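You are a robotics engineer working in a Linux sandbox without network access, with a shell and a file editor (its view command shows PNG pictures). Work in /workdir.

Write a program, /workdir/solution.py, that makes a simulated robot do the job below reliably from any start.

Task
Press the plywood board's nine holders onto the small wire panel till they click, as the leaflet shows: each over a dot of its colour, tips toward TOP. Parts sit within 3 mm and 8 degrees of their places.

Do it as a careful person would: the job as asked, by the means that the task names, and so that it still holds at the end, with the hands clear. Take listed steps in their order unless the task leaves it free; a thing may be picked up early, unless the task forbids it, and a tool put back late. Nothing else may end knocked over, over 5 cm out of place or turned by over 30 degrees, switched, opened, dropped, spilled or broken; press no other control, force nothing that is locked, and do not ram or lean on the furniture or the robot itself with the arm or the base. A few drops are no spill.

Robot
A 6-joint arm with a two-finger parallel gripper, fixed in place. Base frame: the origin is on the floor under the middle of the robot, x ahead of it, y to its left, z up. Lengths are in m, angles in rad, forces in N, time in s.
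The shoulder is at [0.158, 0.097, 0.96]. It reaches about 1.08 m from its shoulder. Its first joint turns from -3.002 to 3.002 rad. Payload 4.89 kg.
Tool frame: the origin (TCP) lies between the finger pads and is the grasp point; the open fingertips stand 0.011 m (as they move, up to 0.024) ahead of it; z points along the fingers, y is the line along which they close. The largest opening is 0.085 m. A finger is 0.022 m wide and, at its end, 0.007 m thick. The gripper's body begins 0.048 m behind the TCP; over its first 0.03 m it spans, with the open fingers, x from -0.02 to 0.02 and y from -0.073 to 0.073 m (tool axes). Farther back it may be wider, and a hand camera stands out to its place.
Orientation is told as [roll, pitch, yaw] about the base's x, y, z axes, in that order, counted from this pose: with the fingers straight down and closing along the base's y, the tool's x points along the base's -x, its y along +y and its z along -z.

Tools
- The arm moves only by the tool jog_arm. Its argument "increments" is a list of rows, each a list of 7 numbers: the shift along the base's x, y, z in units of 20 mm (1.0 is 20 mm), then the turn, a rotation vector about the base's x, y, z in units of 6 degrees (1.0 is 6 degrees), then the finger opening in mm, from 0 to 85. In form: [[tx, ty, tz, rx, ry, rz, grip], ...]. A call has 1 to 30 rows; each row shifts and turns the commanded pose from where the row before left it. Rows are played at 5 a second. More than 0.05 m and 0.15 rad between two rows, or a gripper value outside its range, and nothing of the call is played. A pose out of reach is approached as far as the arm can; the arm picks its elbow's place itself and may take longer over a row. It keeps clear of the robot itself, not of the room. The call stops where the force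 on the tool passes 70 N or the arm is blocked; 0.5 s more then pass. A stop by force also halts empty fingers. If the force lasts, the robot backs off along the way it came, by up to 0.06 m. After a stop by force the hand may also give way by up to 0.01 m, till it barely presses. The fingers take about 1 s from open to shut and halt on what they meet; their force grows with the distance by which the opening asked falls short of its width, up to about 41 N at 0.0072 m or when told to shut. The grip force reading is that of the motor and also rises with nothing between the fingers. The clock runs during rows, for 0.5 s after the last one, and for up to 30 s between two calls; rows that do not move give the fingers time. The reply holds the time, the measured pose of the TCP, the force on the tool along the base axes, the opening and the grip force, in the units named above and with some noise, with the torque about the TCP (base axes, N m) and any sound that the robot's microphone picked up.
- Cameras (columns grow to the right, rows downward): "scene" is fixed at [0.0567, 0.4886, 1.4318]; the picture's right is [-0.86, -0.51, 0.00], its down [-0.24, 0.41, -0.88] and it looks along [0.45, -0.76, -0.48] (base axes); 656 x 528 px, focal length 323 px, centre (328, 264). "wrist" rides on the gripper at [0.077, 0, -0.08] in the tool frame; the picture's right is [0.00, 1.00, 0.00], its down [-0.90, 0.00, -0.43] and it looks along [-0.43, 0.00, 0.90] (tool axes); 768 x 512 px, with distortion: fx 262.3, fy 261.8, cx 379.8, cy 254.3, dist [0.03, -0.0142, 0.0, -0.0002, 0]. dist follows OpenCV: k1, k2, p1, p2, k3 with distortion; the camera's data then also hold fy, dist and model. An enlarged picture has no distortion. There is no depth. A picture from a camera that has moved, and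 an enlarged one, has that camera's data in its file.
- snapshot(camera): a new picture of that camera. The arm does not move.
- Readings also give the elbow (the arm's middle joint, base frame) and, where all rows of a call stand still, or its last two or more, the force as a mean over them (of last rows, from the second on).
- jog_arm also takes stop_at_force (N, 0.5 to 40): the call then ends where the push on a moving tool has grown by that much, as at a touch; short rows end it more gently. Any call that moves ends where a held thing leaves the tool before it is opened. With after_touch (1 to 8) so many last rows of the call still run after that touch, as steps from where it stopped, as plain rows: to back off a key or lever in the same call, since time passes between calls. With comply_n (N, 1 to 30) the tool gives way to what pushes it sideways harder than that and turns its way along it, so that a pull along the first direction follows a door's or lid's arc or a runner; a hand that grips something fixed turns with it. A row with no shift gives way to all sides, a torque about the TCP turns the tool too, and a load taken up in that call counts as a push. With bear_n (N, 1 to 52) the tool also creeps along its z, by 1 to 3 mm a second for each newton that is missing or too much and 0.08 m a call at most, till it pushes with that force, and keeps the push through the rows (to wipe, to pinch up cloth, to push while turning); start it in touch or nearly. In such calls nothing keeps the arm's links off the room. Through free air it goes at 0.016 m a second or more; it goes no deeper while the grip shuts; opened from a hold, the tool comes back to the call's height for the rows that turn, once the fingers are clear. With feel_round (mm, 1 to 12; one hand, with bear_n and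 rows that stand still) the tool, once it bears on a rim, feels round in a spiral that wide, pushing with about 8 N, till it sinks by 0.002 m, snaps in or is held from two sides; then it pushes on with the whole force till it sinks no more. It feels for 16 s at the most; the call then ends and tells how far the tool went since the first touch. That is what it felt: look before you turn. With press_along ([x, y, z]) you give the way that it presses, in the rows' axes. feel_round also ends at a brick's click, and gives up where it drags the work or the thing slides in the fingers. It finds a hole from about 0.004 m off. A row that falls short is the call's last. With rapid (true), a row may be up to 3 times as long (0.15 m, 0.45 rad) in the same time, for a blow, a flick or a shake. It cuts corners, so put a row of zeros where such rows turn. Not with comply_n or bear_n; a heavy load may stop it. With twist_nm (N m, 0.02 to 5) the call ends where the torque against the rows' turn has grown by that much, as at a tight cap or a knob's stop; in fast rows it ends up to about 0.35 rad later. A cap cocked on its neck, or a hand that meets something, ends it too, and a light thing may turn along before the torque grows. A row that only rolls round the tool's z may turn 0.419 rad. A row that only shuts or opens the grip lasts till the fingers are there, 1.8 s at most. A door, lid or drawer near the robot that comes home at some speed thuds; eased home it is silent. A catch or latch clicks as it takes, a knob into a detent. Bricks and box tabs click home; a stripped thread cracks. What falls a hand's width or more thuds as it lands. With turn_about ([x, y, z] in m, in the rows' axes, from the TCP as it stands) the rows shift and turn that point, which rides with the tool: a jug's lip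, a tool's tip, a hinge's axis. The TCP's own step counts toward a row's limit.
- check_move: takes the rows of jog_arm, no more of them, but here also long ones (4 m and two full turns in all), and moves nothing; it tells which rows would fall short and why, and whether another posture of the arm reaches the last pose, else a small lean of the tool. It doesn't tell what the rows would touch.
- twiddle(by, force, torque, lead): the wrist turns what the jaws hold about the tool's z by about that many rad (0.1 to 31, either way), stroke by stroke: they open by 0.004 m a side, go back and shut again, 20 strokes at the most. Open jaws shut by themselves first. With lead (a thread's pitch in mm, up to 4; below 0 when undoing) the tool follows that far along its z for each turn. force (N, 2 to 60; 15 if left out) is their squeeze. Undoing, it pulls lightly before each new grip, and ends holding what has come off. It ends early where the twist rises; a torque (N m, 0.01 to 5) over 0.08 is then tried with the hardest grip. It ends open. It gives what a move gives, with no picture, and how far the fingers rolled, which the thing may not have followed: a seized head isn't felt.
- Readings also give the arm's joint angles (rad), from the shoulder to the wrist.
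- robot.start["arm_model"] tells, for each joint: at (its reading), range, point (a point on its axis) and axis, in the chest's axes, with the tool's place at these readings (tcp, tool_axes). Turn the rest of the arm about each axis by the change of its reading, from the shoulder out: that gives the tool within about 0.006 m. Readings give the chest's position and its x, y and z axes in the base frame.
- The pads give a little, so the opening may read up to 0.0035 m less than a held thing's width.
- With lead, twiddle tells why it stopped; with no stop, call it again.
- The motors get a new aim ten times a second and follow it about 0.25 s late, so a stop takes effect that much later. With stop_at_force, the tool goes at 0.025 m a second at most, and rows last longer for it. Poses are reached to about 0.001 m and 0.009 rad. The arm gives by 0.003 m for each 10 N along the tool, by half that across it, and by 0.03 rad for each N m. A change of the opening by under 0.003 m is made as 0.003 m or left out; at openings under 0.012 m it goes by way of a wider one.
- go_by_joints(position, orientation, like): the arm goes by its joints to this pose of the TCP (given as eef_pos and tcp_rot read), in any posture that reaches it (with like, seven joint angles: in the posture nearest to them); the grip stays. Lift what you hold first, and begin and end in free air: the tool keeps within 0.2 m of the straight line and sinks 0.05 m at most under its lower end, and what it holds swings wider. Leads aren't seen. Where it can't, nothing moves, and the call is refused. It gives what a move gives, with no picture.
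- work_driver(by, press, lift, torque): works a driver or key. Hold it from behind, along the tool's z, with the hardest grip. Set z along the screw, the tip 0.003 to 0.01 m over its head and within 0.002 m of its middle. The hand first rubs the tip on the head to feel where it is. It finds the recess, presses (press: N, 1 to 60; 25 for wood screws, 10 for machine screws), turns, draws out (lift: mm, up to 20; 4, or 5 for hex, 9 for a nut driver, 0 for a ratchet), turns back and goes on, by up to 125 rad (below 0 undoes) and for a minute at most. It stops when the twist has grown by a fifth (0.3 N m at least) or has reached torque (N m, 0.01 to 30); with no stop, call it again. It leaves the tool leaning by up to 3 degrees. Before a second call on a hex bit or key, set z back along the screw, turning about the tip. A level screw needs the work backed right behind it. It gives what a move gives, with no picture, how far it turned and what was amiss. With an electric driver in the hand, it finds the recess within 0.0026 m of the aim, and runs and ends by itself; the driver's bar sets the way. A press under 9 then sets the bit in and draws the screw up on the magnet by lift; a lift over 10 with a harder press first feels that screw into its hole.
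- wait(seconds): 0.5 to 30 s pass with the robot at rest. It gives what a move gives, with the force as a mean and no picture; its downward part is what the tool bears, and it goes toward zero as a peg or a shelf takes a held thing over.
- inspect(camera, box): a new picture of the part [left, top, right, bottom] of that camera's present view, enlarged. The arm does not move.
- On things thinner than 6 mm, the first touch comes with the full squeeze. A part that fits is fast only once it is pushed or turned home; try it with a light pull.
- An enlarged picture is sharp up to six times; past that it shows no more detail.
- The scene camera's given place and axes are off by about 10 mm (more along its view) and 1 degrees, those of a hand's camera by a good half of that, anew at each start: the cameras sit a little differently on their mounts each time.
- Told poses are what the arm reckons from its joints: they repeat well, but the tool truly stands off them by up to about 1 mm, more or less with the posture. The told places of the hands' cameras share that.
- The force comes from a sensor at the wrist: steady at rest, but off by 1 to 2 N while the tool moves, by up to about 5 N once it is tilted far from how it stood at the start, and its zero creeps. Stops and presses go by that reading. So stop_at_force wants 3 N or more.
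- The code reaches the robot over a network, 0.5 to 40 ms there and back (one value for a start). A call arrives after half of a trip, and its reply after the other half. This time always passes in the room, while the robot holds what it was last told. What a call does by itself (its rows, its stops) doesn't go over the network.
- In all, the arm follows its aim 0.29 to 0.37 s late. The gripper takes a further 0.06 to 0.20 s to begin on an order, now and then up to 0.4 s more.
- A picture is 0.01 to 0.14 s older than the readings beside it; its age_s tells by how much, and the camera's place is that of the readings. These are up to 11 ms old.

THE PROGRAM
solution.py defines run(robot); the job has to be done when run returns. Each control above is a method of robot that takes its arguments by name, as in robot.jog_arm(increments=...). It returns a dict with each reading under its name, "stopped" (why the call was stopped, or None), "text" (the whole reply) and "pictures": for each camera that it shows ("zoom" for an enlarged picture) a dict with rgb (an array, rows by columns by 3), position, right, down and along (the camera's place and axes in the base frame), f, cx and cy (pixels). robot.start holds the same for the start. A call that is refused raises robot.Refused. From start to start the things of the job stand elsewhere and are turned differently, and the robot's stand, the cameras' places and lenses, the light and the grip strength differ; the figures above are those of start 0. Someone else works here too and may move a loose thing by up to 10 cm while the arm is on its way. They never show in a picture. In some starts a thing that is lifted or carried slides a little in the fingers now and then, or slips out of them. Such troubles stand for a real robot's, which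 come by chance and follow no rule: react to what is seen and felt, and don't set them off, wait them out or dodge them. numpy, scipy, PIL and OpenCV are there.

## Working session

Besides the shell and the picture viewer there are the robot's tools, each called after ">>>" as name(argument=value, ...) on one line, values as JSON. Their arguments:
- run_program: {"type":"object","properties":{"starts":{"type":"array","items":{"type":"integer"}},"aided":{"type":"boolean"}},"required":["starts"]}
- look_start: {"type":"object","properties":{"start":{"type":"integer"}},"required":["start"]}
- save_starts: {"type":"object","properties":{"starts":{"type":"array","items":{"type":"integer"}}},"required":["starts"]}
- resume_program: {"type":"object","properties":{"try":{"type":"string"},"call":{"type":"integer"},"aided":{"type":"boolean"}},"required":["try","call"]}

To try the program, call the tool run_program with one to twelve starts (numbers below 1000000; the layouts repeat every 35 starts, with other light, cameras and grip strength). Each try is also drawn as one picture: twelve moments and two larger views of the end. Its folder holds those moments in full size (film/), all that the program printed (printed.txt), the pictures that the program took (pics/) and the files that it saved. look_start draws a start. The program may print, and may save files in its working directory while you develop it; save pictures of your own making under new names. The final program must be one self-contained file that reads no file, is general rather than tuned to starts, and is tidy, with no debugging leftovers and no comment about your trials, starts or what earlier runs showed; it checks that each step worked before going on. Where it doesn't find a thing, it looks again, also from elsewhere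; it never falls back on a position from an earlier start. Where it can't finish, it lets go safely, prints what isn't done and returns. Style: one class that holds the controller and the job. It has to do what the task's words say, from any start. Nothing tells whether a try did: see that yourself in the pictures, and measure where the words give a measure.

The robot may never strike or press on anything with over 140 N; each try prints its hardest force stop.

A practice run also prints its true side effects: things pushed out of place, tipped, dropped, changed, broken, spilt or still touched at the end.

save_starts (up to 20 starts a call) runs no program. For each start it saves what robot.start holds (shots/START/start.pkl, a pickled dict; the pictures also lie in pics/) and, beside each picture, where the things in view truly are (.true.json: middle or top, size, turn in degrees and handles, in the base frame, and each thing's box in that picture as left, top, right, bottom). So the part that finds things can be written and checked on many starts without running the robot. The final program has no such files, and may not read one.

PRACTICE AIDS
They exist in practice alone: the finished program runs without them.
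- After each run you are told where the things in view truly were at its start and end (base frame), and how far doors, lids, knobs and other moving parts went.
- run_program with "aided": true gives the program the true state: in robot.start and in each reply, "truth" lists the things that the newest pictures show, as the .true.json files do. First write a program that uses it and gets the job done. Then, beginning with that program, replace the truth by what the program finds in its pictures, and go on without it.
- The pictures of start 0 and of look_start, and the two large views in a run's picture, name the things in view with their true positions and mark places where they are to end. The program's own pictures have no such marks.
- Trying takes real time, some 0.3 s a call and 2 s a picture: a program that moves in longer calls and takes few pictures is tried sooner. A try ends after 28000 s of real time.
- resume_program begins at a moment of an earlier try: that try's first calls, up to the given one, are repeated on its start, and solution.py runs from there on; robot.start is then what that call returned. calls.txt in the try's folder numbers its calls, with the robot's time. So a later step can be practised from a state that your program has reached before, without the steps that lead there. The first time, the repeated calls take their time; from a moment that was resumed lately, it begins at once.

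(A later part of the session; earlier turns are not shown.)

```bash
cd /workdir; cat dev/src/70_control.py dev/src/75_plan.py
```

```text
# ---------------------------------------------------------------- the controller and the job

class Setback(Exception):
    """A step did not go as planned."""


class PanelFitter:
    """Moves the arm, keeps track of the things on the desk, and fits the holders."""

    def __init__(self, robot):
        self.robot = robot
        self.arm = arm_measures(robot.start)
        self.clicked = False
        self.zero = np.zeros(3)
        self.note(robot.start)
        self.opening = WIDE_OPEN
        self.lens = robot.start["pictures"]["wrist"]
        self.mount = inverse(self.pose) @ self.camera_pose(self.lens)
        self.mount_error = np.eye(4)
        self.board = None
        self.relief = None
        self.clutter = np.zeros((0, 3))
        self.wood = None
        self.loose = []
        self.seated = {}
        self.held = None
        self.unsure = []
        self.looked = []
        self.swings = cycle(np.array([0, 25, -25, 12, -35, 35, -12]) * DEG)
        self.poor_spots = []
        self.poor_grips = []

    # ------------------------------------------------------------ moving

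    def note(self, reply):
        """Keep the readings of a reply."""
        self.reply = reply
        self.pose = frame(reply["eef_pos"], Rotation.from_euler("xyz", reply["tcp_rot"]).as_matrix() @ HAND_DOWN)
        self.gap = reply["finger_gap"]
        self.clicked |= any(sound in reply.get("heard", "") for sound in ("snap", "click"))

    def play(self, poses, opening=None, **options):
        """Send the tool through these poses, one row each; return why it stopped, if it did."""
        self.opening = self.opening if opening is None else float(np.clip(opening, 0, WIDE_OPEN))
        rows = []
        for before, after in zip([self.pose, *poses], poses):
            shift, twist = difference(before, after)
            rows.append([*map(float, shift / (20 * MM)), *map(float, twist / (6 * DEG)), self.opening / MM])
        for first in range(0, len(rows), 30):
            self.note(self.robot.jog_arm(increments=rows[first:first + 30], **options))
            if self.held and (self.gap < 2.5 * MM or "left the tool" in (self.reply["stopped"] or "")):
                self.lose_holder()
            if self.reply["stopped"]:
                return self.reply["stopped"]
        return None

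    def lose_holder(self):
        """Note where the held holder fell, and rise from there."""
        holder, self.held = self.held, None
        below = middle_of(holder.shape, self.pose @ holder.in_hand)
        self.unsure.append(np.r_[below[:2], self.board[2, 3] + 10 * MM])
        self.slide(HOVER * UP)
        raise Setback(f"the {NAMES[holder.colour]} slipped out of the fingers")

    def slide(self, offset, step=10 * MM, opening=None, **options):
        """Shift the tool along a straight line."""
        count = max(1, int(np.ceil(np.linalg.norm(offset) / step)))
        return self.play(shifted(self.pose, np.outer(np.arange(1, count + 1) / count, offset)), opening, **options)

    def settle(self, goal):
        """Take out what is left of the error after a move in free air."""
        for _ in range(2):
            shift, twist = difference(self.pose, goal)
            if np.linalg.norm(shift) > 0.15 * MM or np.linalg.norm(twist) > 0.15 * DEG:
                self.play([*glide(self.arm, self.pose, goal, 5 * MM, 0.05), goal, goal])

    def feel_to(self, position, force=4.0):
        """Go straight toward a position until something is touched; return how far short the tool ended."""
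        self.slide(position - self.pose[:3, 3], step=3 * MM, stop_at_force=force)
        return np.linalg.norm(position - self.pose[:3, 3])

    def set_fingers(self, opening):
        self.play([self.pose] * 3, opening)

    def clearance(self, poses, opening, terrain=None, spare=0.1):
        """For each pose: 0 if it is out of reach or hits something, else 1 to 3 by the fingers' room."""
        terrain = terrain or self.relief
        reachable, _, arm_points = posture(self.arm, poses, spare)
        grade = np.where(reachable, 3, 0)
        if terrain is None:
            return grade
        to_board = inverse(self.board)
        local, opening = to_board @ poses, np.broadcast_to(opening, len(poses))
        checks = [(terrain.arm, lambda k: apply(to_board, arm_points[k])),
                  (terrain.links, lambda k: apply(local[k], on_both_fingers(LINK_POINTS, opening[k]))),
                  (terrain.body, lambda k: apply(local[k], BODY_POINTS))]
        for field, points in checks:
            left = np.flatnonzero(grade)
            grade[left[headroom(field, points(left)).min(1) < 0]] = 0
        left = np.flatnonzero(grade)
        fingers = apply(local[left], on_both_fingers(FINGER_POINTS, opening[left]))
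        grade[left] = sum(headroom(field, fingers).min(1) > 0 for field in terrain.fingers)
        return grade

    def route(self, goal):
        """Rows of a free way to the goal, going higher or nearer the robot if need be; or None."""
        step, turn_step = (25 * MM, 0.11) if self.held else (42 * MM, 0.135)
        inward = -unit((self.pose[:3, 3] + goal[:3, 3] - 2 * self.arm.shoulder) * [1, 1, 0])
        level = max(self.pose[2, 3], goal[2, 3])
        ways = [[goal]]
        for back, rise in ((0, 0), (0, 0.03), (0, 0.07), (0.06, 0.05), (0.06, 0.12), (0.15, 0.1), (0.2, 0.25)):
            ways.append([shifted(end, inward * back + UP * (level + rise - end[2, 3]))
                         for end in (self.pose, goal)] + [goal])
        for stops in ways:
            legs = list(zip([self.pose, *stops], stops))
            dense = np.concatenate([glide(self.arm, a, b, 8 * MM, 0.06) for a, b in legs])
            away = np.minimum(*(np.linalg.norm(dense[:, :3, 3] - end[:3, 3], axis=1) for end in (self.pose, goal)))
            lowered = shifted(dense, -UP * np.minimum(away / 2, 12 * MM)[:, None])
            free = self.clearance(lowered, max(self.opening, self.gap), spare=-0.03) > 0
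            if self.held and self.relief:
                carried = apply(inverse(self.board) @ lowered @ self.held.in_hand, self.held.shape.corners)
                free &= headroom(self.relief.links, carried).min(1) > 0
            free |= (abs(dense - self.pose)[:, :2].max((1, 2)) < 3 * MM) & (dense[:, 2, 3] > self.pose[2, 3] - MM)
            if free.all() and posture(self.arm, dense, 0.0)[0].all():
                rows = [row for a, b in legs for row in (*glide(self.arm, a, b, step, turn_step), b)]
                return rows[:-1]
        return None

    def travel(self, goal):
        """Go to a pose in free air."""
        rows = self.route(goal)
        if rows is None:
            raise Setback("no free way")
        stopped = self.play(rows)
        shift, twist = difference(self.pose, goal)
        if stopped or np.linalg.norm(shift) > 4 * MM or np.linalg.norm(twist) > 2 * DEG:
            raise Setback(f"the arm fell short: {stopped}")

    # ------------------------------------------------------------ looking

    @staticmethod
    def camera_pose(picture):
        axes = np.array([picture["right"], picture["down"], picture["along"]]).T
        return frame(picture["position"], Rotation.from_matrix(axes).as_matrix())

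    def picture(self, target=None, zoom=1.0):
        """A view from the hand camera, enlarged around the target."""
        size = np.array(self.lens["rgb"].shape[1::-1])
        middle = size / 2
        if target is not None:
            camera = Record(pose=self.pose @ self.mount @ self.mount_error, focal=self.lens["f"],
                            centre=np.array([self.lens["cx"], self.lens["cy"]]))
            middle = np.clip(project(camera, target)[0], size / zoom / 2, size - size / zoom / 2)
        area = [int(round(v)) for v in (*(middle - size / zoom / 2), *(middle + size / zoom / 2))]
        shot = self.robot.inspect(camera="wrist", box=area)["pictures"]["zoom"]
        told = self.camera_pose(shot)
        return Record(rgb=np.asarray(shot["rgb"])[..., :3], told=told, pose=told @ self.mount_error,
                      focal=shot["f"], centre=np.array([shot["cx"], shot["cy"]]) - 0.5,
                      tool=self.pose, gap=self.gap)

    def go_to_view(self, target, offset, raised=10 * DEG, rolls=np.arange(-180, 180, 15) * DEG):
        """Bring the camera to target + offset, or as near to that as it can go.

        The target appears `raised` above the picture's middle, where no finger hides it.
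        """
        inward = -unit((target - self.arm.shoulder) * [1, 1, 0])
        distance, poses, costs = np.linalg.norm(offset), [], []
        for back, more in grid(np.arange(0, 0.9, 0.1), [0.0, 0.15, 0.3]):
            away = unit(offset / distance + back * inward + more * UP)
            right = unit(np.cross(self.board[:3, 0] * -1.0, away))
            right = np.cross(away, right)
            axes = np.stack([right, np.cross(-away, right), -away], -1)
            cameras = frame(target + away * distance * (1 + more), axes) @ spin(rolls)
            poses.append(cameras @ frame(axes=turn([-raised, 0, 0])) @ inverse(self.mount @ self.mount_error))
            costs.append(np.full(len(rolls), 8 * back + 10 * more))
        poses, costs = np.concatenate(poses), np.concatenate(costs)
        costs += 0.5 * np.linalg.norm(posture(self.arm, poses)[1] - posture(self.arm, self.pose)[1], axis=1)
        costs[self.clearance(shifted(poses, -15 * MM * UP), self.opening) * posture(self.arm, poses)[0] == 0] = np.inf
        for k in np.argsort(costs)[:8]:
            if np.isfinite(costs[k]) and self.route(poses[k]) is not None:
                return self.travel(poses[k])
        raise Setback("no place to look from")

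    def on_board(self, x, y, z=0.0):
        return apply(self.board, np.array([[x, y, z]]))[0]

    def look_from(self, target, offset, zoom, **options):
        """A view of the target from an offset along the board's axes."""
        self.go_to_view(target, self.board[:3, :3] @ offset, **options)
        return self.picture(target, zoom)

    # ------------------------------------------------------------ getting to know the desk

    def find_board(self):
        """Pan the raised hand until its camera sees the panel."""
        outward = self.pose[:3, 3] - self.arm.shoulder
        heading = np.arctan2(outward[1], outward[0])
        self.travel(shifted(self.pose, UP * max(0.0, 0.33 - outward[2])))
        for radius, pan in ((r, p) for r in (0.5, 0.62) for p in (0, -35, 35, -70, 70, -105, 105)):
            try:
                self.travel(frame(self.arm.shoulder) @ spin(heading + pan * DEG)
                            @ frame([radius, 0.0, 0.35], turn([0, -10 * DEG, 0]) @ HAND_DOWN))
            except Setback:
                continue
            self.board = find_panel(self.picture())
            if self.board is not None:
                return
        raise Setback("the wire panel is nowhere to be seen")

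    def calibrate_camera(self):
        """Look at the dots from several sides to learn the camera's true mount and the board's pose."""
        sightings = []
        for offset, roll in (((0, -0.06, 0.24), 0), ((-0.14, -0.06, 0.21), -60), ((0, -0.16, 0.2), 0),
                             ((0.12, -0.08, 0.22), 60), ((0.1, -0.04, 0.23), 0), ((-0.1, -0.1, 0.22), 0)):
            try:
                view = self.look_from(self.on_board(0, 0), offset, 2, rolls=(roll + np.arange(-30, 31, 15)) * DEG)
            except Setback:
                continue
            board = find_panel(view)
            if board is not None:
                sightings.append((view, *dot_centres(view, board)))
        if sum(len(places) >= 5 for _, places, _ in sightings) < 3:
            raise Setback("the panel's dots can't be made out")
        self.mount_error, self.board, _ = calibrate(sightings, self.board)
        for view, _, _ in sightings:
            view.pose = view.told @ self.mount_error
        sightings = [(view, *dot_centres(view, self.board)) for view, _, _ in sightings]
        self.mount_error, self.board, _ = calibrate(sightings, self.board)
        self.wood = wood_tint([view for view, _, _ in sightings], self.board)

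    def side_by_side(self, x):
        """Three views of the desk from high up, for depth."""
        views = [self.look_from(self.on_board(x, 0.12), [0, -0.3, 0.42], 1, rolls=np.array([0, -10, 10]) * DEG)]
        for _ in range(2):
            self.slide(self.pose[:3, 1] * 35 * MM, step=35 * MM)
            views.append(self.picture())
        return views

    def learn_desk(self):
        """Find the board, calibrate the camera, and map what stands around the board."""
        self.find_board()
        triples = [self.side_by_side(x) for x in (0.28, -0.2)]
        self.relief = relief(np.vstack([BOARD_POINTS, *(tall_things(views, self.board) for views in triples)]))
        self.calibrate_camera()
        for view in sum(triples, []):
            view.pose = view.told @ self.mount_error
        self.clutter = np.vstack([tall_things(views, self.board) for views in triples])
        self.relief = self.terrain()
        views = self.survey()
        self.clutter = np.vstack([self.clutter, low_things(views, self.board, self.loose)])
        self.relief = self.terrain()

    # ------------------------------------------------------------ keeping track of the holders

    def neighbours(self, *without):
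        """All known holders but these."""
        return [other for other in [*self.loose, *self.seated.values()] if all(other is not h for h in without)]

    def terrain(self, *without):
        """The relief of the board, the things around it and the holders."""
        to_board = inverse(self.board)
        holders = [apply(to_board @ other.pose, other.shape.surface) for other in self.neighbours(*without)]
        return relief(np.vstack([BOARD_POINTS, self.clutter, *holders]))

    def sorted_view(self, target, zoom):
        view = self.picture(target, zoom)
        sort_pixels(view, self.board, self.wood)
        return view

    def views_from(self, stations, zoom, **options):
        """Views from those of the (target, offset) stations that the camera can get to."""
        views = []
        for target, offset in stations:
            try:
                self.go_to_view(target, self.board[:3, :3] @ offset, **options)
                views.append(self.sorted_view(target, zoom))
            except Setback:
                continue
        return views

    def missing(self, colour):
        return sum(step[0] == colour for step in LEAFLET) - sum(h.colour == colour for h in self.neighbours())

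    def take_stock(self, found):
        """Add holders to the loose ones, but no more of a colour than the leaflet has."""
        for holder in sorted(found, key=lambda h: -h.score):
            if self.missing(holder.colour) > 0:
                self.loose.append(holder)
        self.relief = self.terrain()

    def survey(self):
        """Look over the whole board for the loose holders; look closer at doubtful ones if some are missing."""
        stations = [(x, 0.09) for x in (-0.3, -0.1, 0.1, 0.28)] + [(x, -0.14) for x in (0.33, 0.1, -0.1, -0.33)]
        views = self.views_from([(self.on_board(0.85 * x, 0.02), [0.15 * x, y - 0.02, 0.26]) for x, y in stations],
                                1.5, raised=20 * DEG, rolls=np.r_[-10:11:10, 170:191:10] * DEG)
        found, doubtful = find_holders(views, self.board, SEARCH_AREA, list(self.seated.values()))
        self.loose = []
        self.take_stock(found)
        places = [middle_of(h.shape, h.pose) for h in doubtful]
        outside = np.maximum(abs(apply(inverse(self.board), np.reshape(places, (-1, 3)))[:, :2]) - [0.32, 0.13], 0)
        for k in np.argsort([10 * gap.max() - h.score for gap, h in zip(outside, doubtful)])[:12]:
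            if self.missing(doubtful[k].colour) > 0 and outside[k].max() < 0.08:
                self.look_closely(places[k])
        return views

    def look_closely(self, place):
        """Renew what is known of the loose holders around a place."""
        self.looked.append(place)
        offsets = np.array([(0.1, -0.07, 0.15), (-0.11, -0.04, 0.15), (0, 0.03, 0.19)]) @ turn(next(self.swings) * UP)
        views = self.views_from([(place, offset) for offset in offsets], 2.6, raised=14 * DEG)
        centre = apply(inverse(self.board), place[None])[0, :2]

        def near(holder):
            return np.linalg.norm(middle_of(holder.shape, holder.pose) - place) < 50 * MM

        self.loose = [holder for holder in self.loose if not near(holder)]
        found = find_holders(views, self.board, centre + [[-0.075], [0.075]], self.neighbours())[0]
        for holder in list(self.loose):
            if any(distance_to(holder, middle_of(new.shape, new.pose)) < 6 * MM and new.colour == holder.colour
                   for new in found):
                self.loose = [other for other in self.loose if other is not holder]
        self.take_stock(found)


    # ------------------------------------------------------------ choosing grips and places

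    def entry(self, poses, widths, openings, terrain):
        """How freely the open hand comes to each pose along its axis, shuts and rises: 0 (not at all) to 3."""
        widths, openings = (np.broadcast_to(values, len(poses)) for values in (widths, openings))
        grade = np.full(len(poses), 3)
        checks = [(poses, openings), (poses, widths), (shifted(poses, HOVER * UP), widths)]
        checks += [(backed_off(poses, back), openings) for back in (5 * MM, 12 * MM, 22 * MM, HOVER)]
        for trial, opening in checks:
            left = np.flatnonzero(grade)
            grade[left] = np.minimum(grade[left], self.clearance(trial[left], opening[left], terrain))
        return grade

    def seat_poses(self, step):
        """The poses in which a step's holder may sit on its crossing."""
        turns = [0.0, np.pi] if holder_shape(LEAFLET[step][0]).symmetric else [0.0]
        return self.board @ frame(DOTS[step] + SEAT_HEIGHT * UP) @ spin(np.array(turns))

    def set_down_pose(self, holder, rest, grip, width, terrain):
        """A roomy place on the plywood to put the holder down in a resting pose, or None."""
        spots, room = free_spots(terrain)
        upright = rest[2, 2] > 0.9
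        here, robot = apply(inverse(self.board), np.array([holder.pose[:3, 3], self.arm.shoulder]))
        way = np.linalg.norm((spots - here)[:, :2], axis=1)
        cost = (way / 0.2 - np.minimum(room, 45 * MM) / (12 * MM) + np.linalg.norm(spots - robot, axis=1) / 0.25
                + sum(np.linalg.norm(spots - spot, axis=1) < 25 * MM for spot in self.poor_spots))
        chosen = [k for k in np.argsort(cost) if room[k] > (20 * MM if upright else holder.shape.height / 2 + 6 * MM)][:40]
        if not chosen:
            return None
        swings = np.arange(-165, 181, 15) * DEG if upright else np.arange(-30, 31, 15) * DEG
        index, swing = grid(chosen, swings).T
        index = index.astype(int)
        toward_robot = np.arctan2(*(robot - spots[index]).T[1::-1])
        centred = shifted(rest, -middle_of(holder.shape, rest) * [1, 1, 0])
        places = self.board @ frame(spots[index]) @ spin(toward_robot + swing) @ centred
        grade = self.entry(places @ grip, width, width + FINGER_ROOM, terrain)
        effort = np.linalg.norm(posture(self.arm, places @ grip)[1] - posture(self.arm, holder.pose @ grip)[1], axis=1)
        cost = np.where(grade >= 2, cost[index] + 0.2 * effort + (3 - grade) + (0 if upright else abs(swing)), np.inf)
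        return places[cost.argmin()] if np.isfinite(cost.min()) else None

    def purposes(self, holder, step, terrain):
        """What can be done with the holder: for each purpose its resting pose and every grip's cost."""
        table = grip_table(holder.colour)
        options = []
        for k, rest in enumerate(holder.shape.rests):
            placed = rest @ table.poses
            fits = (lean(placed) < 61 * DEG) & (hand_height(placed, table.widths + FINGER_ROOM) > 0)
            cost = (1.0 if k == 0 else 3.2 + 3 * len(self.poor_spots) + (rest[2, 2] > 0.15)) + 0.3 * (lean(placed) / (45 * DEG)) ** 2
            options.append((rest, np.where(fits, cost, np.inf)))
        if step is not None:
            aside = np.linalg.norm(table.poses[:, :2, 3], axis=1)
            straight = np.flatnonzero((lean(table.poses) < 11 * DEG) & (aside < 5 * MM) & (table.marks > 0.45))
            widths, cost = table.widths[straight], np.full(len(table.poses), np.inf)
            grade = np.max([self.entry(seat @ table.poses[straight], widths, widths + FINGER_ROOM, terrain)
                            for seat in self.seat_poses(step)], axis=0)
            tip_height = table.poses[straight, 2, 3] - tip_reach(widths)
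            cost[straight] = np.where(grade >= 2, 3 * lean(table.poses[straight]) + aside[straight] / (12 * MM)
                                      + tip_height / (40 * MM) + 0.3 * (3 - grade) - 1.5, np.inf)
            options.append((None, cost))
        return options

    def plan(self, holder, step, terrain):
        """The best next move for a holder: onto the step's crossing, else upright, else laid handily."""
        table = grip_table(holder.colour)
        picks = holder.pose @ table.poses
        usable = np.flatnonzero(lean(picks) < 61 * DEG)
        tips = apply(inverse(self.board) @ picks[usable], on_both_fingers(TIP_POINTS, table.widths[usable] + 4 * MM))
        usable = usable[(headroom(terrain.fingers[0], tips).min(1) > 0) & posture(self.arm, picks[usable])[0]]
        options = self.purposes(holder, step, terrain)
        costs = np.array([cost[usable] for _, cost in options])
        purpose = costs.argmin(0)
        cost = costs.min(0) + 2 * (1 - table.marks[usable]) + 0.3 * (lean(picks[usable]) / (45 * DEG)) ** 2
        for poor in self.poor_grips:
            cost += 0.8 * (abs(apply(picks[usable], TIP_POINTS) - apply(poor, TIP_POINTS)).max((1, 2)) < 6 * MM)
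        order = np.argsort(cost)[:np.isfinite(cost).sum()]
        moves = []
        for batch in np.array_split(order, len(order) // 400 + 1):
            if not len(batch) or (len(moves) > 20 and sorted(move[0] for move in moves)[20] < cost[batch[0]]):
                break
            widths = table.widths[usable[batch]]
            for room, penalty in ((FINGER_ROOM, 0.0), (4.5 * MM, 0.4)):
                grade = self.entry(picks[usable[batch]], widths, widths + room, terrain)
                moves += [(cost[k] + penalty + (0, 1.2, 0.3, 0)[g], k, room) for k, g in zip(batch, grade) if g]
        tried = set()
        for total, k, room in sorted(moves):
            rest, grip, width = options[purpose[k]][0], table.poses[usable[k]], table.widths[usable[k]]
            kind = (purpose[k], *np.round(grip[:3, :3], 2).ravel())
            if kind in tried or len(tried) > 25:
                continue
            tried.add(kind)
            if rest is None:
                seats = self.seat_poses(step)
                grade = self.entry(seats @ grip, width, width + FINGER_ROOM, terrain)
                place = seats[np.argmax(grade - abs(posture(self.arm, seats @ grip)[1][:, 3]) / 10)]
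            else:
                place = self.set_down_pose(holder, rest, grip, width, terrain)
            if place is not None:
                return Record(holder=holder, grip=grip, width=width, opening=width + room, place=place,
                              kind="seat" if rest is None else "move", cost=total, mark=table.marks[usable[k]])
        return None

    def plan_drag(self, holder, step):
        """A fingertip pose on top of a holder, and a way to slide it to where it is easier to grip."""
        terrain = self.terrain(holder)
        points = apply(inverse(self.board) @ holder.pose, holder.shape.surface[::7])
        top = points[points[:, 2] > points[:, 2].max() - 1.5 * MM].mean(0)
        outward = unit((self.on_board(*top) - self.arm.shoulder) * [1, 1, 0])
        x, y, roll, tilt = grid(*[np.arange(-6, 7, 3) * MM] * 2, np.arange(0, 360, 30) * DEG, [0, 15 * DEG, 30 * DEG]).T
        axes = turn(np.outer(tilt, np.cross(outward, UP))) @ turn(np.outer(roll, UP)) @ HAND_DOWN
        tips = apply(self.board, np.stack([top[0] + x, top[1] + y, points[:, 2].max() + 0 * x], -1))
        tools = backed_off(frame(tips, axes), tip_reach(0.0))
        cost = np.hypot(x, y) / (6 * MM) + tilt / (15 * DEG) + abs(posture(self.arm, tools)[1][:, 3]) / 10
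        cost += sum(abs(tools - poor).max((1, 2)) < 0.01 for poor in self.poor_grips)
        cost[self.entry(shifted(tools, -2 * MM * UP), 0.0, 0.0, terrain) < 2] = np.inf
        tools = tools[np.argsort(cost)[:min(60, np.isfinite(cost).sum())]]

        floor = points[:, 2].min()
        room = ndimage.distance_transform_edt(terrain.bare.heights < floor + 6 * MM) * terrain.bare.cell
        room = Record(heights=-room, origin=terrain.bare.origin, cell=terrain.bare.cell)
        ways = []
        for way in turn(np.outer(np.arange(24) * 15 * DEG, UP))[:, 0]:
            path = points + np.arange(16)[:, None, None] * 3 * MM * way
            caught = (headroom(terrain.bare, path) < -1.5 * MM).mean(1)
            free = np.cumprod((caught <= caught[0] + 0.004) & (path[..., 1].min(1) > DESK_FRONT)).sum()
            for k in range(3, free, 3):
                gain = np.minimum(headroom(room, path[k] * [1, 1, 0]), 25 * MM).mean()
                ways.append((gain - 0.02 * k * 3 * MM * (1 + 4 * dot(self.board[:3, :3] @ way, outward)), k * 3 * MM * way))
        moves = []
        for _, way in sorted(ways, key=lambda item: -item[0])[:40:4]:
            way, clear = self.board[:3, :3] @ way, tools
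            for share in np.linspace(0.2, 1, 5):
                clear = clear[self.clearance(shifted(clear, share * way - 2 * MM * UP), 0.0, terrain) >= 2]
            if len(clear) and len(moves) < 4:
                after = self.plan(Record(**{**vars(holder), "pose": shifted(holder.pose, way)}), step, terrain)
                moves.append(Record(kind="drag", holder=holder, tool=clear[0], way=way,
                                    cost=4.0 + (after.cost if after else 10.0)))
        return min(moves, key=lambda move: move.cost, default=None)
```

```bash
cd /workdir; cat dev/src/80_actions.py dev/src/90_job.py dev/x_debug.py dev/x_drop.py dev/load.py dev/build.py dev/ed.py
```

```text
    # ------------------------------------------------------------ handling a holder

    def view_of(self, shape, pose):
        """A picture that a holder at this pose fills."""
        centre = middle_of(shape, pose)
        distance = np.linalg.norm((self.pose @ self.mount)[:3, 3] - centre)
        return self.sorted_view(centre, float(np.clip(distance / (shape.height + 25 * MM) * 1.7, 2, 4.5)))

    def withdraw(self, distance):
        self.slide(-distance * self.pose[:3, 2], step=6 * MM)

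    def reach_depth(self, holder, tool):
        """How far the tool must back off from this pose to be clear of the holder."""
        behind = apply(inverse(tool) @ holder.pose, holder.shape.corners)[:, 2].min()
        return max(HOVER, tip_reach(0.0) - behind + 15 * MM)

    def pick_up(self, move):
        """Take a loose holder with the planned grip and lift it."""
        holder, name = move.holder, NAMES[move.holder.colour]
        back = self.reach_depth(holder, holder.pose @ move.grip)
        self.poor_grips.append(holder.pose @ move.grip)
        self.set_fingers(move.opening)
        self.travel(backed_off(holder.pose @ move.grip, back))
        seen = sight(self.view_of(holder.shape, holder.pose), self.board, holder, holder.pose, self.neighbours(holder))
        shift = middle_of(holder.shape, seen.pose) - middle_of(holder.shape, holder.pose)
        if seen.support < 0.5:
            raise Setback(f"the {name} is no longer where it was")
        holder.pose = shifted(holder.pose, shift)
        goal = holder.pose @ move.grip
        self.settle(backed_off(goal, back))
        if self.feel_to(goal[:3, 3]) > 2.5 * MM:
            self.withdraw(back)
            raise Setback(f"the fingers met something on their way to the {name}")
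        self.set_fingers(0)
        if not -4.5 * MM < self.gap - move.width < 2 * MM:
            self.set_fingers(move.opening)
            self.withdraw(back)
            raise Setback(f"the grip on the {name} failed")
        holder.in_hand, holder.width = inverse(self.pose) @ holder.pose, self.gap
        holder.in_hand = frame(holder.in_hand[:3, 3] * [1, 0, 1] + inverse(move.grip)[:3, 3] * [0, 1, 0],
                               move.grip[:3, :3].T)
        self.held, self.loose = holder, [other for other in self.loose if other is not holder]
        self.relief = self.terrain()
        self.slide(HOVER * UP, step=6 * MM)

    def hover_over(self, place):
        """Carry the held holder to just above a place and see how it sits in the fingers; return the view."""
        holder, name = self.held, NAMES[self.held.colour]
        for _ in range(3):
            self.travel(shifted(place @ inverse(holder.in_hand), HOVER * UP))
            expected = self.pose @ holder.in_hand
            view = self.view_of(holder.shape, expected)
            seen = sight_in_hand(view, self.board, holder)
            if seen.support < 0.5:
                raise Setback(f"the {name} can't be made out between the fingers")
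            holder.pose, holder.in_hand = seen.pose, inverse(self.pose) @ seen.pose
            if apart(holder.shape, seen.pose, expected) < 2.5 * MM:
                return view
            if not self.entry(place[None] @ inverse(holder.in_hand), holder.width, holder.width + FINGER_ROOM, self.relief)[0]:
                break
        raise Setback(f"the {name} has slid too far in the fingers")

    def lower_to(self, goal, force):
        """Come straight down on a pose from above; return how far above it something was touched."""
        self.settle(shifted(goal, HOVER * UP))
        self.zero = self.force_at_rest()
        return self.feel_to(goal[:3, 3] - 4 * MM * UP, force) - 4 * MM

    def rise_over(self, goal):
        self.slide(goal[:3, 3] + HOVER * UP - self.pose[:3, 3], step=6 * MM)

    def let_go(self):
        """Open the fingers around the held holder and draw them back."""
        holder, self.held = self.held, None
        holder.pose = self.pose @ holder.in_hand
        self.set_fingers(holder.width + FINGER_ROOM)
        self.withdraw(self.reach_depth(holder, self.pose))
        return holder

    def put_down(self, place):
        """Set the held holder on the plywood."""
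        self.hover_over(place)
        goal = place @ inverse(self.held.in_hand)
        if self.lower_to(goal, 3.0) > 5 * MM:
            self.rise_over(goal)
            self.hover_over(place)
            goal = place @ inverse(self.held.in_hand)
            if self.lower_to(goal, 3.0) > 5 * MM:
                self.rise_over(goal)
                self.poor_spots.append(apply(inverse(self.board), place[None, :3, 3])[0])
                self.unsure.append(place[:3, 3])
                raise Setback("something lies where the holder was to be put down")
        self.loose.append(self.let_go())
        self.relief = self.terrain()

    def drag(self, move):
        """Slide a holder to a roomier place with the shut fingertips on top of it."""
        self.poor_grips.append(move.tool)
        self.set_fingers(0)
        self.travel(shifted(move.tool, HOVER * UP))
        if self.feel_to(move.tool[:3, 3] - 4 * MM * UP, 3.0) < 8 * MM and self.reply["stopped"]:
            self.slide(-MM * UP)
            self.slide(move.way, step=3 * MM, stop_at_force=8.0)
        self.slide(HOVER * UP, step=6 * MM)
        self.unsure.append(middle_of(move.holder.shape, move.holder.pose) + move.way / 2)

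    # ------------------------------------------------------------ pressing a holder home

    def force_at_rest(self):
        self.play([self.pose] * 3)
        return np.array(self.reply["wrist_force"])

    def load_to(self, force, till_click=False):
        """Lower or raise the aim in small steps till the hand pushes straight down with a force."""
        for _ in range(30):
            felt = np.array(self.reply["wrist_force"]) - self.zero
            if abs(felt[2] - force) < 1.5 or (till_click and self.clicked):
                return
            aim = np.r_[0.15 * felt[:2], np.clip(0.35 * (felt[2] - force), -2.0, 5.0)] * MM
            self.play([shifted(self.pose, aim)] * 3)

    def push_till_click(self):
        """Push down ever harder till it clicks, then ease off.

        The panel lies loose in its brackets, so the hand must never pull on a seated holder.
        """
        self.load_to(PRESS_LIMIT, till_click=True)
        self.load_to(2.0)

    def straddle(self, place, step):
        """Lower the held holder till its legs straddle both wires of its crossing."""
        for x, y in ((0, 0), (-1.3, 0), (1.3, 0), (0, 1.2), (0, -1.2), (-2.6, 0), (2.6, 0)):
            view = self.hover_over(place)
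            wires, support = sight_wires(view, self.board, [self.held, *self.neighbours()], DOTS[step])
            seat = wires @ inverse(self.board) @ place if support > 0.55 else place
            goal = seat @ inverse(self.held.in_hand) @ frame([x * MM, y * MM, 0.0])
            if self.lower_to(goal, 8.0) < 4.5 * MM or self.clicked:
                return
            self.rise_over(goal)
        raise Setback(f"the legs of the {NAMES[self.held.colour]} don't go over the wires")

    def press_on_top(self, holder):
        """Press a holder that stands on its crossing with the shut fingertips."""
        top = holder.pose[:3, 3] + holder.shape.height * UP
        goal = frame(top - tip_reach(0.0) * self.pose[:3, 2], self.pose[:3, :3])
        self.set_fingers(0)
        self.lower_to(goal, 4.0)
        if self.reply["stopped"]:
            self.push_till_click()
        self.rise_over(goal)

    def sits_at(self, holder, place):
        """Whether the hand camera shows the holder at this place."""
        seen = sight(self.view_of(holder.shape, place), self.board, holder, place, self.neighbours(holder))
        return seen.support > 0.5 and apart(holder.shape, seen.pose, place) < 3 * MM

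    def press_home(self, place, step):
        """Press the held holder onto its crossing till it clicks, and let go."""
        self.clicked = False
        self.straddle(place, step)
        self.push_till_click()
        holder = self.let_go()
        holder.pose = place
        if not self.clicked and self.sits_at(holder, place):
            self.press_on_top(holder)
        if not self.clicked:
            self.unsure.append(middle_of(holder.shape, place))
            raise Setback(f"the {NAMES[holder.colour]} didn't click")
        self.seated[step] = holder
        self.relief = self.terrain()
        if not self.sits_at(holder, place):
            print("DOUBT", step)

    # ------------------------------------------------------------ the job

    def park(self):
        """Put the held holder down on the plywood, in whatever way its grip allows."""
        holder = self.held
        holder.pose, grip = self.pose @ holder.in_hand, inverse(holder.in_hand)
        try:
            for rest in holder.shape.rests:
                place = self.set_down_pose(holder, rest, grip, holder.width, self.relief)
                if place is not None:
                    return self.put_down(place)
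        except Setback as setback:
            print(setback)
        if self.held:
            self.put_down_by_touch()

    def put_down_by_touch(self):
        """Lower the held holder over the roomiest spot till something touches, and let go."""
        spots, room = free_spots(self.relief)
        spots = apply(self.board, spots[np.argsort(-room)[:60]])
        overhead = np.array([frame(spot + 0.11 * UP) @ spin(roll) @ frame(axes=HAND_DOWN)
                             for spot in spots for roll in np.arange(4) * np.pi / 2])
        goals = overhead[self.clearance(shifted(overhead, -0.07 * UP), self.held.width) > 0]
        if len(goals):
            self.travel(goals[0])
        self.feel_to(np.r_[self.pose[:2, 3], self.board[2, 3]], 3.0)
        holder = self.let_go()
        self.unsure.append(np.r_[holder.pose[:2, 3], self.board[2, 3] + 10 * MM])

    def choose_move(self, step):
        """A move for a holder that the step needs; if none is easy, one that makes room for it."""
        wanted = [holder for holder in self.loose if holder.colour == LEAFLET[step][0]]
        moves = [self.plan(holder, step, self.terrain(holder)) for holder in wanted]
        if all(move is None or move.cost > 6.0 for move in moves):
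            for holder in wanted:
                moves.append(self.plan_drag(holder, step))
                for other in self.loose:
                    if other is not holder and distance_to(other, middle_of(holder.shape, holder.pose)) < 60 * MM:
                        after, move = self.plan(holder, step, self.terrain(holder, other)), self.plan(other, None, self.terrain(other))
                        if after and move:
                            move.cost += after.cost
                            moves.append(move)
        return min(filter(None, moves), key=lambda move: move.cost, default=None), wanted

    def next_move(self, step):
        """Choose a move, having looked closely at the holder that it is for."""
        colour = LEAFLET[step][0]
        self.looked = []
        while self.unsure:
            self.look_closely(self.unsure.pop())
        for _ in range(6):
            if not any(holder.colour == colour for holder in self.loose):
                self.survey()
            move, wanted = self.choose_move(step)
            if not wanted:
                raise Setback(f"no {NAMES[colour]} is to be seen")
            places = [middle_of(holder.shape, holder.pose) for holder in ([move.holder] if move else wanted)]
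            unseen = [place for place in places if all(np.linalg.norm(place - other) > 30 * MM for other in self.looked)]
            if move and not unseen:
                return move
            if not unseen:
                break
            self.look_closely(unseen[0])
        raise Setback(f"there is no way to grip the {NAMES[colour]}")

    def advance(self, step):
        """Make one move toward getting a step done."""
        if self.held:
            return self.park()
        move = self.next_move(step)
        if move.kind == "drag":
            return self.drag(move)
        self.pick_up(move)
        if move.kind == "seat":
            return self.press_home(move.place, step)
        self.put_down(move.place)
        if move.place[2, 2] < 0.9:
            self.poor_spots.append(apply(inverse(self.board), move.place[None, :3, 3])[0])

    def fit_holders(self):
        self.learn_desk()
        for step in range(len(LEAFLET)):
            self.poor_spots, self.poor_grips = [], []
            for _ in range(14):
                try:
                    self.advance(step)
                except Setback as setback:
                    print(f"step {step + 1}: {setback}")
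                if step in self.seated:
                    break
            else:
                break
        self.slide(0.08 * UP)


def run(robot):
    PanelFitter(robot).fit_holders()
import pickle,time,functools,builtins,traceback
np.set_printoptions(precision=2,suppress=True,linewidth=200)
DBG=Record(n=0,k=0,log=open('log.txt','w'),calls=0,summary=[],f=None)
def L(*a): builtins.print(*a,file=DBG.log,flush=True)
def print(*a):
    L('!!',*a); DBG.summary.append('!%s@%d'%(' '.join(map(str,a)).split(': ')[-1][-26:],DBG.calls))
def _mm(f,p): return (apply(inverse(f.board),np.reshape(p,(1,3)))[0]*1e3).round(1)
def _h(f,h):
    z=(inverse(f.board)@h.pose)[:3,2]
    return '%s%s el%d az%d s%.2f'%(h.colour,_mm(f,middle_of(h.shape,h.pose)).round().astype(int),np.degrees(np.arcsin(np.clip(z[2],-1,1))),np.degrees(np.arctan2(z[1],z[0])),getattr(h,'score',0))
def _tell(f,m):
    if m is None: return 'NONE'
    if m.kind=='drag': return 'DRAG %s way %s c%.2f lean %d'%(_h(f,m.holder),(m.way@f.board[:3,:3]*1e3).round(),m.cost,np.degrees(lean(m.tool)))
    h=m.holder; kind='SEAT' if m.kind=='seat' else 'stand' if m.place[2,2]>.9 else 'lay'
    return '%s %s c%.2f m%.2f ax%s w%.0f o%.0f lean %d>%d'%(kind,_h(f,h),m.cost,m.mark,'xyz'[abs(m.grip[:3,1]).argmax()],m.width*1e3,m.opening*1e3,np.degrees(lean(h.pose@m.grip)),np.degrees(lean(m.place@m.grip)))+(' tip%.1f'%((m.grip[2,3]-tip_reach(m.width))*1e3) if m.kind=='seat' else ' at%s'%_mm(f,m.place[:3,3])[:2].astype(int))
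def _wrap(name,after=None,before=None):
    g=getattr(PanelFitter,name)
    def w(self,*a,**k):
        DBG.f=self
        if before: before(self,*a,**k)
        r=g(self,*a,**k)
        if after: after(self,r,*a,**k)
        return r
    setattr(PanelFitter,name,w)
def _draw(f,v,hs):
    im=v.rgb.copy()
    for shape,pose in hs:
        for u in project(v,visible_edges(shape,pose,v,f.board,[])[0])[0]: cv2.circle(im,tuple((u*16).astype(int)),14,(255,0,255),-1,shift=4)
    return im[...,::-1]
def _shot(view,holder,pose,r,held):
    f=DBG.f; shape=holder.shape
    R=f.pose[:3,:3]; d=(middle_of(shape,r.pose)-middle_of(shape,pose))@R*1e3; w=np.degrees(difference(pose,r.pose)[1]@R)
    L('   sight#%d %s x1 sup %.2f d'%(DBG.n,'held' if held else 'free',r.support),d.round(1),w.round(1),'gap %.1f'%(f.gap*1e3),'SLID' if held and apart(shape,pose,r.pose)>2.5e-3 else '')
    if held and apart(shape,pose,r.pose)>2.5e-3: DBG.summary.append('~')
    cv2.imwrite('d%03d.jpg'%DBG.n,_draw(f,view,[(shape,r.pose)]))
    pickle.dump(dict(view=_slim(view),pose=pose,seen=r.pose,held=held,colour=holder.colour,board=f.board,wood=f.wood),open('d%03d.pkl'%DBG.n,'wb')); DBG.n+=1
_s0,_s1,_s2=sight,sight_in_hand,sight_wires
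def sight(view,board,holder,pose,*a,**k):
    r=_s0(view,board,holder,pose,*a,**k)
    if not DBG.f.held: _shot(view,holder,pose,r,False)
    return r
def sight_in_hand(view,board,holder):
    r=_s1(view,board,holder); _shot(view,holder,view.tool@holder.in_hand,r,True); return r
def sight_wires(view,board,hs,c):
    r=_s2(view,board,hs,c); L('   wires %.2f'%r[1],((apply(inverse(board)@r[0],c[None])[0]-c)*1e3).round(1)); return r
def _slim(v): return dict(jpg=cv2.imencode('.jpg',v.rgb,[1,97])[1],**{k:getattr(v,k) for k in ('pose','focal','centre','tool','gap')})
def _state(f): return dict(board=f.board,arm=vars(f.arm),wood=f.wood,loose=[(h.colour,h.pose) for h in f.loose],seated={k:(h.colour,h.pose) for k,h in f.seated.items()},pose=f.pose)
def _views(f,r,*a,**k): DBG.views=r; DBG.before=_state(f)
def _looked(f,r,place=None,*a,**k):
    vs=DBG.views
    L('  %s#%d call %d'%('look' if place is not None else 'SURVEY',DBG.k,DBG.calls),'' if place is None else _mm(f,place).round(),len(vs),'views:',' | '.join(_h(f,h) for h in f.loose if place is None or np.linalg.norm(middle_of(h.shape,h.pose)-place)<.08))
    if vs: cv2.imwrite('k%03d.jpg'%DBG.k,np.hstack([_draw(f,v,[(h.shape,h.pose) for h in f.loose]) for v in vs]))
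    pickle.dump(dict(views=[_slim(v) for v in vs],place=place,before=DBG.before,**_state(f)),open('k%03d.pkl'%DBG.k,'wb')); DBG.k+=1
def _pick(f,m):
    L(' t%.0f call %d'%(f.reply['clock'],DBG.calls),_tell(f,m)); DBG.summary.append(m.holder.colour[:3]+('D' if m.kind=='drag' else 'S' if m.kind=='seat' else 'u' if m.place[2,2]>.9 else 'l'))
def _load(f,r,force,*a,**k):
    L('   load',force,'F',(np.array(f.reply['wrist_force'])-f.zero).round(1),'at',(_mm(f,(f.pose@f.held.in_hand if f.held else f.pose)[:3,3])-DOTS[DBG.step]*1e3).round(1),f.clicked,'gap %.1f'%(f.gap*1e3))
def _note(f,r,reply):
    if reply.get('stopped') and 'as was asked' not in reply['stopped']: L('   STOP call',DBG.calls,reply['stopped'],'gap %.1f'%(f.gap*1e3),np.round(reply['wrist_force'],1))
    if reply.get('heard') not in (None,'snap'): L('   HEARD',reply['heard'])
_wrap('views_from',_views); _wrap('look_closely',_looked); _wrap('pick_up',None,_pick); _wrap('drag',None,_pick); _wrap('press_on_top',None,lambda f,h: print('TOP PRESS')); _wrap('load_to',_load); _wrap('note',_note)
_wrap('survey',lambda f,r,*a,**k:(setattr(DBG,'views',r),_looked(f,r)))
_wrap('advance',None,lambda f,step,*a,**k:(setattr(DBG,'step',step),L('STEP',step+1,'call',DBG.calls)))
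_wrap('plan',lambda f,r,h,*a,**k: L('    plan NONE',_h(f,h)) if r is None else None)
_wrap('learn_desk',lambda f,r: pickle.dump(f.clutter.astype(np.float32),open('clutter.pkl','wb')))
_wrap('park',None,lambda f: print('PARK')); _wrap('put_down_by_touch',None,lambda f: print('BY TOUCH'))
_wrap('feel_to',lambda f,r,p,*a,**k: L('   feel short %.1f'%(r*1e3),((f.pose[:3,3]-p)*1e3).round(1),'F',np.round(f.reply['wrist_force'],1),'stop' if f.reply['stopped'] else ''))
class _Count:
    def __init__(s,r): s.r=r; s.start=r.start; s.Refused=r.Refused
    def __getattr__(s,n):
        g=getattr(s.r,n)
        def w(*a,**k): DBG.calls+=1; return g(*a,**k)
        return w
_run=run
def run(robot):
    t=time.time()
    try: _run(_Count(robot))
    except Exception: L(traceback.format_exc()); DBG.summary.append('CRASH '+traceback.format_exc()[-200:])
    builtins.print('seated',len(DBG.f.seated),'real %.0f'%(time.time()-t),'calls',DBG.calls,' '.join(DBG.summary)[-700:])
def _fit(self):
    self.learn_desk(); rng=np.random.default_rng(int(abs(self.board[0,3]*1e6))%1000)
    order=['white','green','white','black','white','blue','orange']; truth=[]
    for n,c in enumerate(order):
        try:
            off=lambda h: abs(_mm(self,h.pose[:3,3])[0])>165 or abs(_mm(self,h.pose[:3,3])[1])>85
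            ms=[m for m in (self.plan(h,None,self.terrain(h)) for h in self.loose if h.colour==c and off(h)) if m]
            if not ms: continue
            m=min(ms,key=lambda m:m.cost); p=middle_of(m.holder.shape,m.holder.pose); self.look_closely(p)
            h=min([h for h in self.loose if h.colour==c],key=lambda h:distance_to(h,p)); m=self.plan(h,None,self.terrain(h)); self.pick_up(m)
            x,y=[(-110,-30),(-50,35),(0,-36),(55,30),(105,-35),(-115,40),(115,40)][n]+rng.uniform(-10,10,2)
            R=self.pose[:3,:3] if n%3==2 else (spin(0.0)@m.place@m.grip)[:3,:3]
            g=frame(axes=R); low=apply(g@h.in_hand,h.shape.corners); g=frame(self.on_board(x*MM,y*MM,rng.uniform(35,55)*MM)-np.r_[low[:,:2].mean(0),low[:,2].min()],R)
            self.travel(shifted(g,20*MM*UP)); self.slide(-20*MM*UP); self.held=None; self.set_fingers(h.width+25*MM); self.slide(40*MM*UP)
            self.look_closely(self.on_board(x*MM,y*MM,10*MM))
            t=[(t['name'],_mm(self,np.array(t['centre'])).round(),t.get('tilt')) for t in DBG.truth if t['name'] in NAMES.values() and abs(_mm(self,np.array(t['centre']))[0]-x)<70]
            L('DROP',c,round(x),round(y),'look',DBG.k-1,t)
        except Exception as e:
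            L(traceback.format_exc())
            if self.held: self.park()
    self.survey()
PanelFitter.fit_holders=_fit
def _ga(s,n):
    g=getattr(s.r,n)
    def w(*a,**k):
        DBG.calls+=1; r=g(*a,**k)
        if r.get('truth'): DBG.truth=r['truth']
        return r
    return w
_Count.__getattr__=_ga
import sys; sys.path.insert(0,'/workdir/dev')
from sol import *
from mont import *
import glob,time,pickle
def load(i):
    return pickle.load(open(sorted(glob.glob(f'/workdir/runs/*_start{i}/data.pkl'))[-1],'rb'))
COL={v:k for k,v in NAMES.items()}
np.set_printoptions(precision=2,suppress=True,linewidth=200)
def overlay(v,hs,board,size=240,others=()):
    im=v.rgb.copy()
    for h in hs:
        for u in project(v,visible_edges(h.shape,h.pose,v,board,others)[0])[0]: cv2.circle(im,tuple((u*16).astype(int)),12,(255,0,255) if h.colour!='orange' else (0,255,255),-1,shift=4)
    if size is None: return im
    c=project(v,apply(hs[0].pose,hs[0].shape.middle[None])[0])[0]
    return cv2.getRectSubPix(im,(size,size),tuple(map(float,c)))
def offline(i):
    R=pickle.load(open('/tmp/fits0.pkl','rb'))+pickle.load(open('/tmp/fits6.pkl','rb'))
    D=load(i); f=PanelFitter.__new__(PanelFitter); f.arm=D['arm']; f.board=D['board']; f.seated={}; f.poor_spots=[]; f.held=None
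    f.clutter=np.vstack(pickle.load(open(f'/tmp/clutter{i}.pkl','rb'))); f.loose=[Record(colour=c,shape=holder_shape(c),pose=p) for j,c,p in R if j==i]
    f.relief=f.terrain(); return f
def tell(f,m):
    if m is None: return 'NONE'
    if m.kind=='drag': return 'DRAG way %s c%.2f lean %d'%((m.way@f.board[:3,:3]*1e3).round(),m.cost,np.degrees(lean(m.tool)))
    h=m.holder; kind='SEAT' if m.kind=='seat' else 'stand' if m.place[2,2]>.9 else 'lay'
    return '%s c%.2f m%.2f ax%s w%.0f o%.0f lean %d>%d'%(kind,m.cost,m.mark,'xyz'[abs(m.grip[:3,1]).argmax()],m.width*1e3,m.opening*1e3,np.degrees(lean(h.pose@m.grip)),np.degrees(lean(m.place@m.grip)))+(' tip%.1f'%((m.grip[2,3]-tip_reach(m.width))*1e3) if m.kind=='seat' else ' at%s'%(apply(inverse(f.board),m.place[None,:3,3])[0,:2]*1e3).astype(int))
def unslim(d,board=None,wood=None):
    v=Record(rgb=cv2.imdecode(d['jpg'],1),**{k:d[k] for k in d if k!='jpg'})
    if board is not None: sort_pixels(v,board,wood)
    return v
def H(c,p): return Record(colour=c,shape=holder_shape(c),pose=p,score=1.5)
def state(run,k,before=False):
    D=pickle.load(open(f'/workdir/runs/{run}/k{k:03d}.pkl','rb')); S=D['before'] if before else D
    f=PanelFitter.__new__(PanelFitter); f.arm=Record(**S['arm']); f.board=S['board']; f.wood=S['wood']; f.pose=S['pose']
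    f.seated={k:H(*v) for k,v in S['seated'].items()}; f.loose=[H(*v) for v in S['loose']]
    f.poor_spots=[]; f.poor_grips=[]; f.unsure=[]; f.held=None; f.clutter=pickle.load(open(f'/workdir/runs/{run}/clutter.pkl','rb'))
    f.relief=f.terrain(); return f,D
def mm(f,p): return (apply(inverse(f.board),np.reshape(p,(1,3)))[0]*1e3).round(1)
import glob,sys
src=''.join(open(f).read() for f in sorted(glob.glob('/workdir/dev/src/*.py')))
open('/workdir/dev/sol.py','w').write(src)
for extra in sys.argv[1:]: src+='\n\n'+open(extra).read()
open('/workdir/solution.py','w').write(src)
def edit(name,*pairs):
    p='/workdir/dev/'+(name if name.startswith('x_') or name.startswith('t_') else 'src/'+name); s=open(p).read()
    for a,b in pairs:
        assert a in s,(name,a)
        s=s.replace(a,b)
    open(p,'w').write(s)
def between(name,a,b,new):
    p='/workdir/dev/src/'+name; s=open(p).read(); i=s.index(a); j=s.index(b,i) if b else len(s)
    open(p,'w').write(s[:i]+new+s[j:])
```

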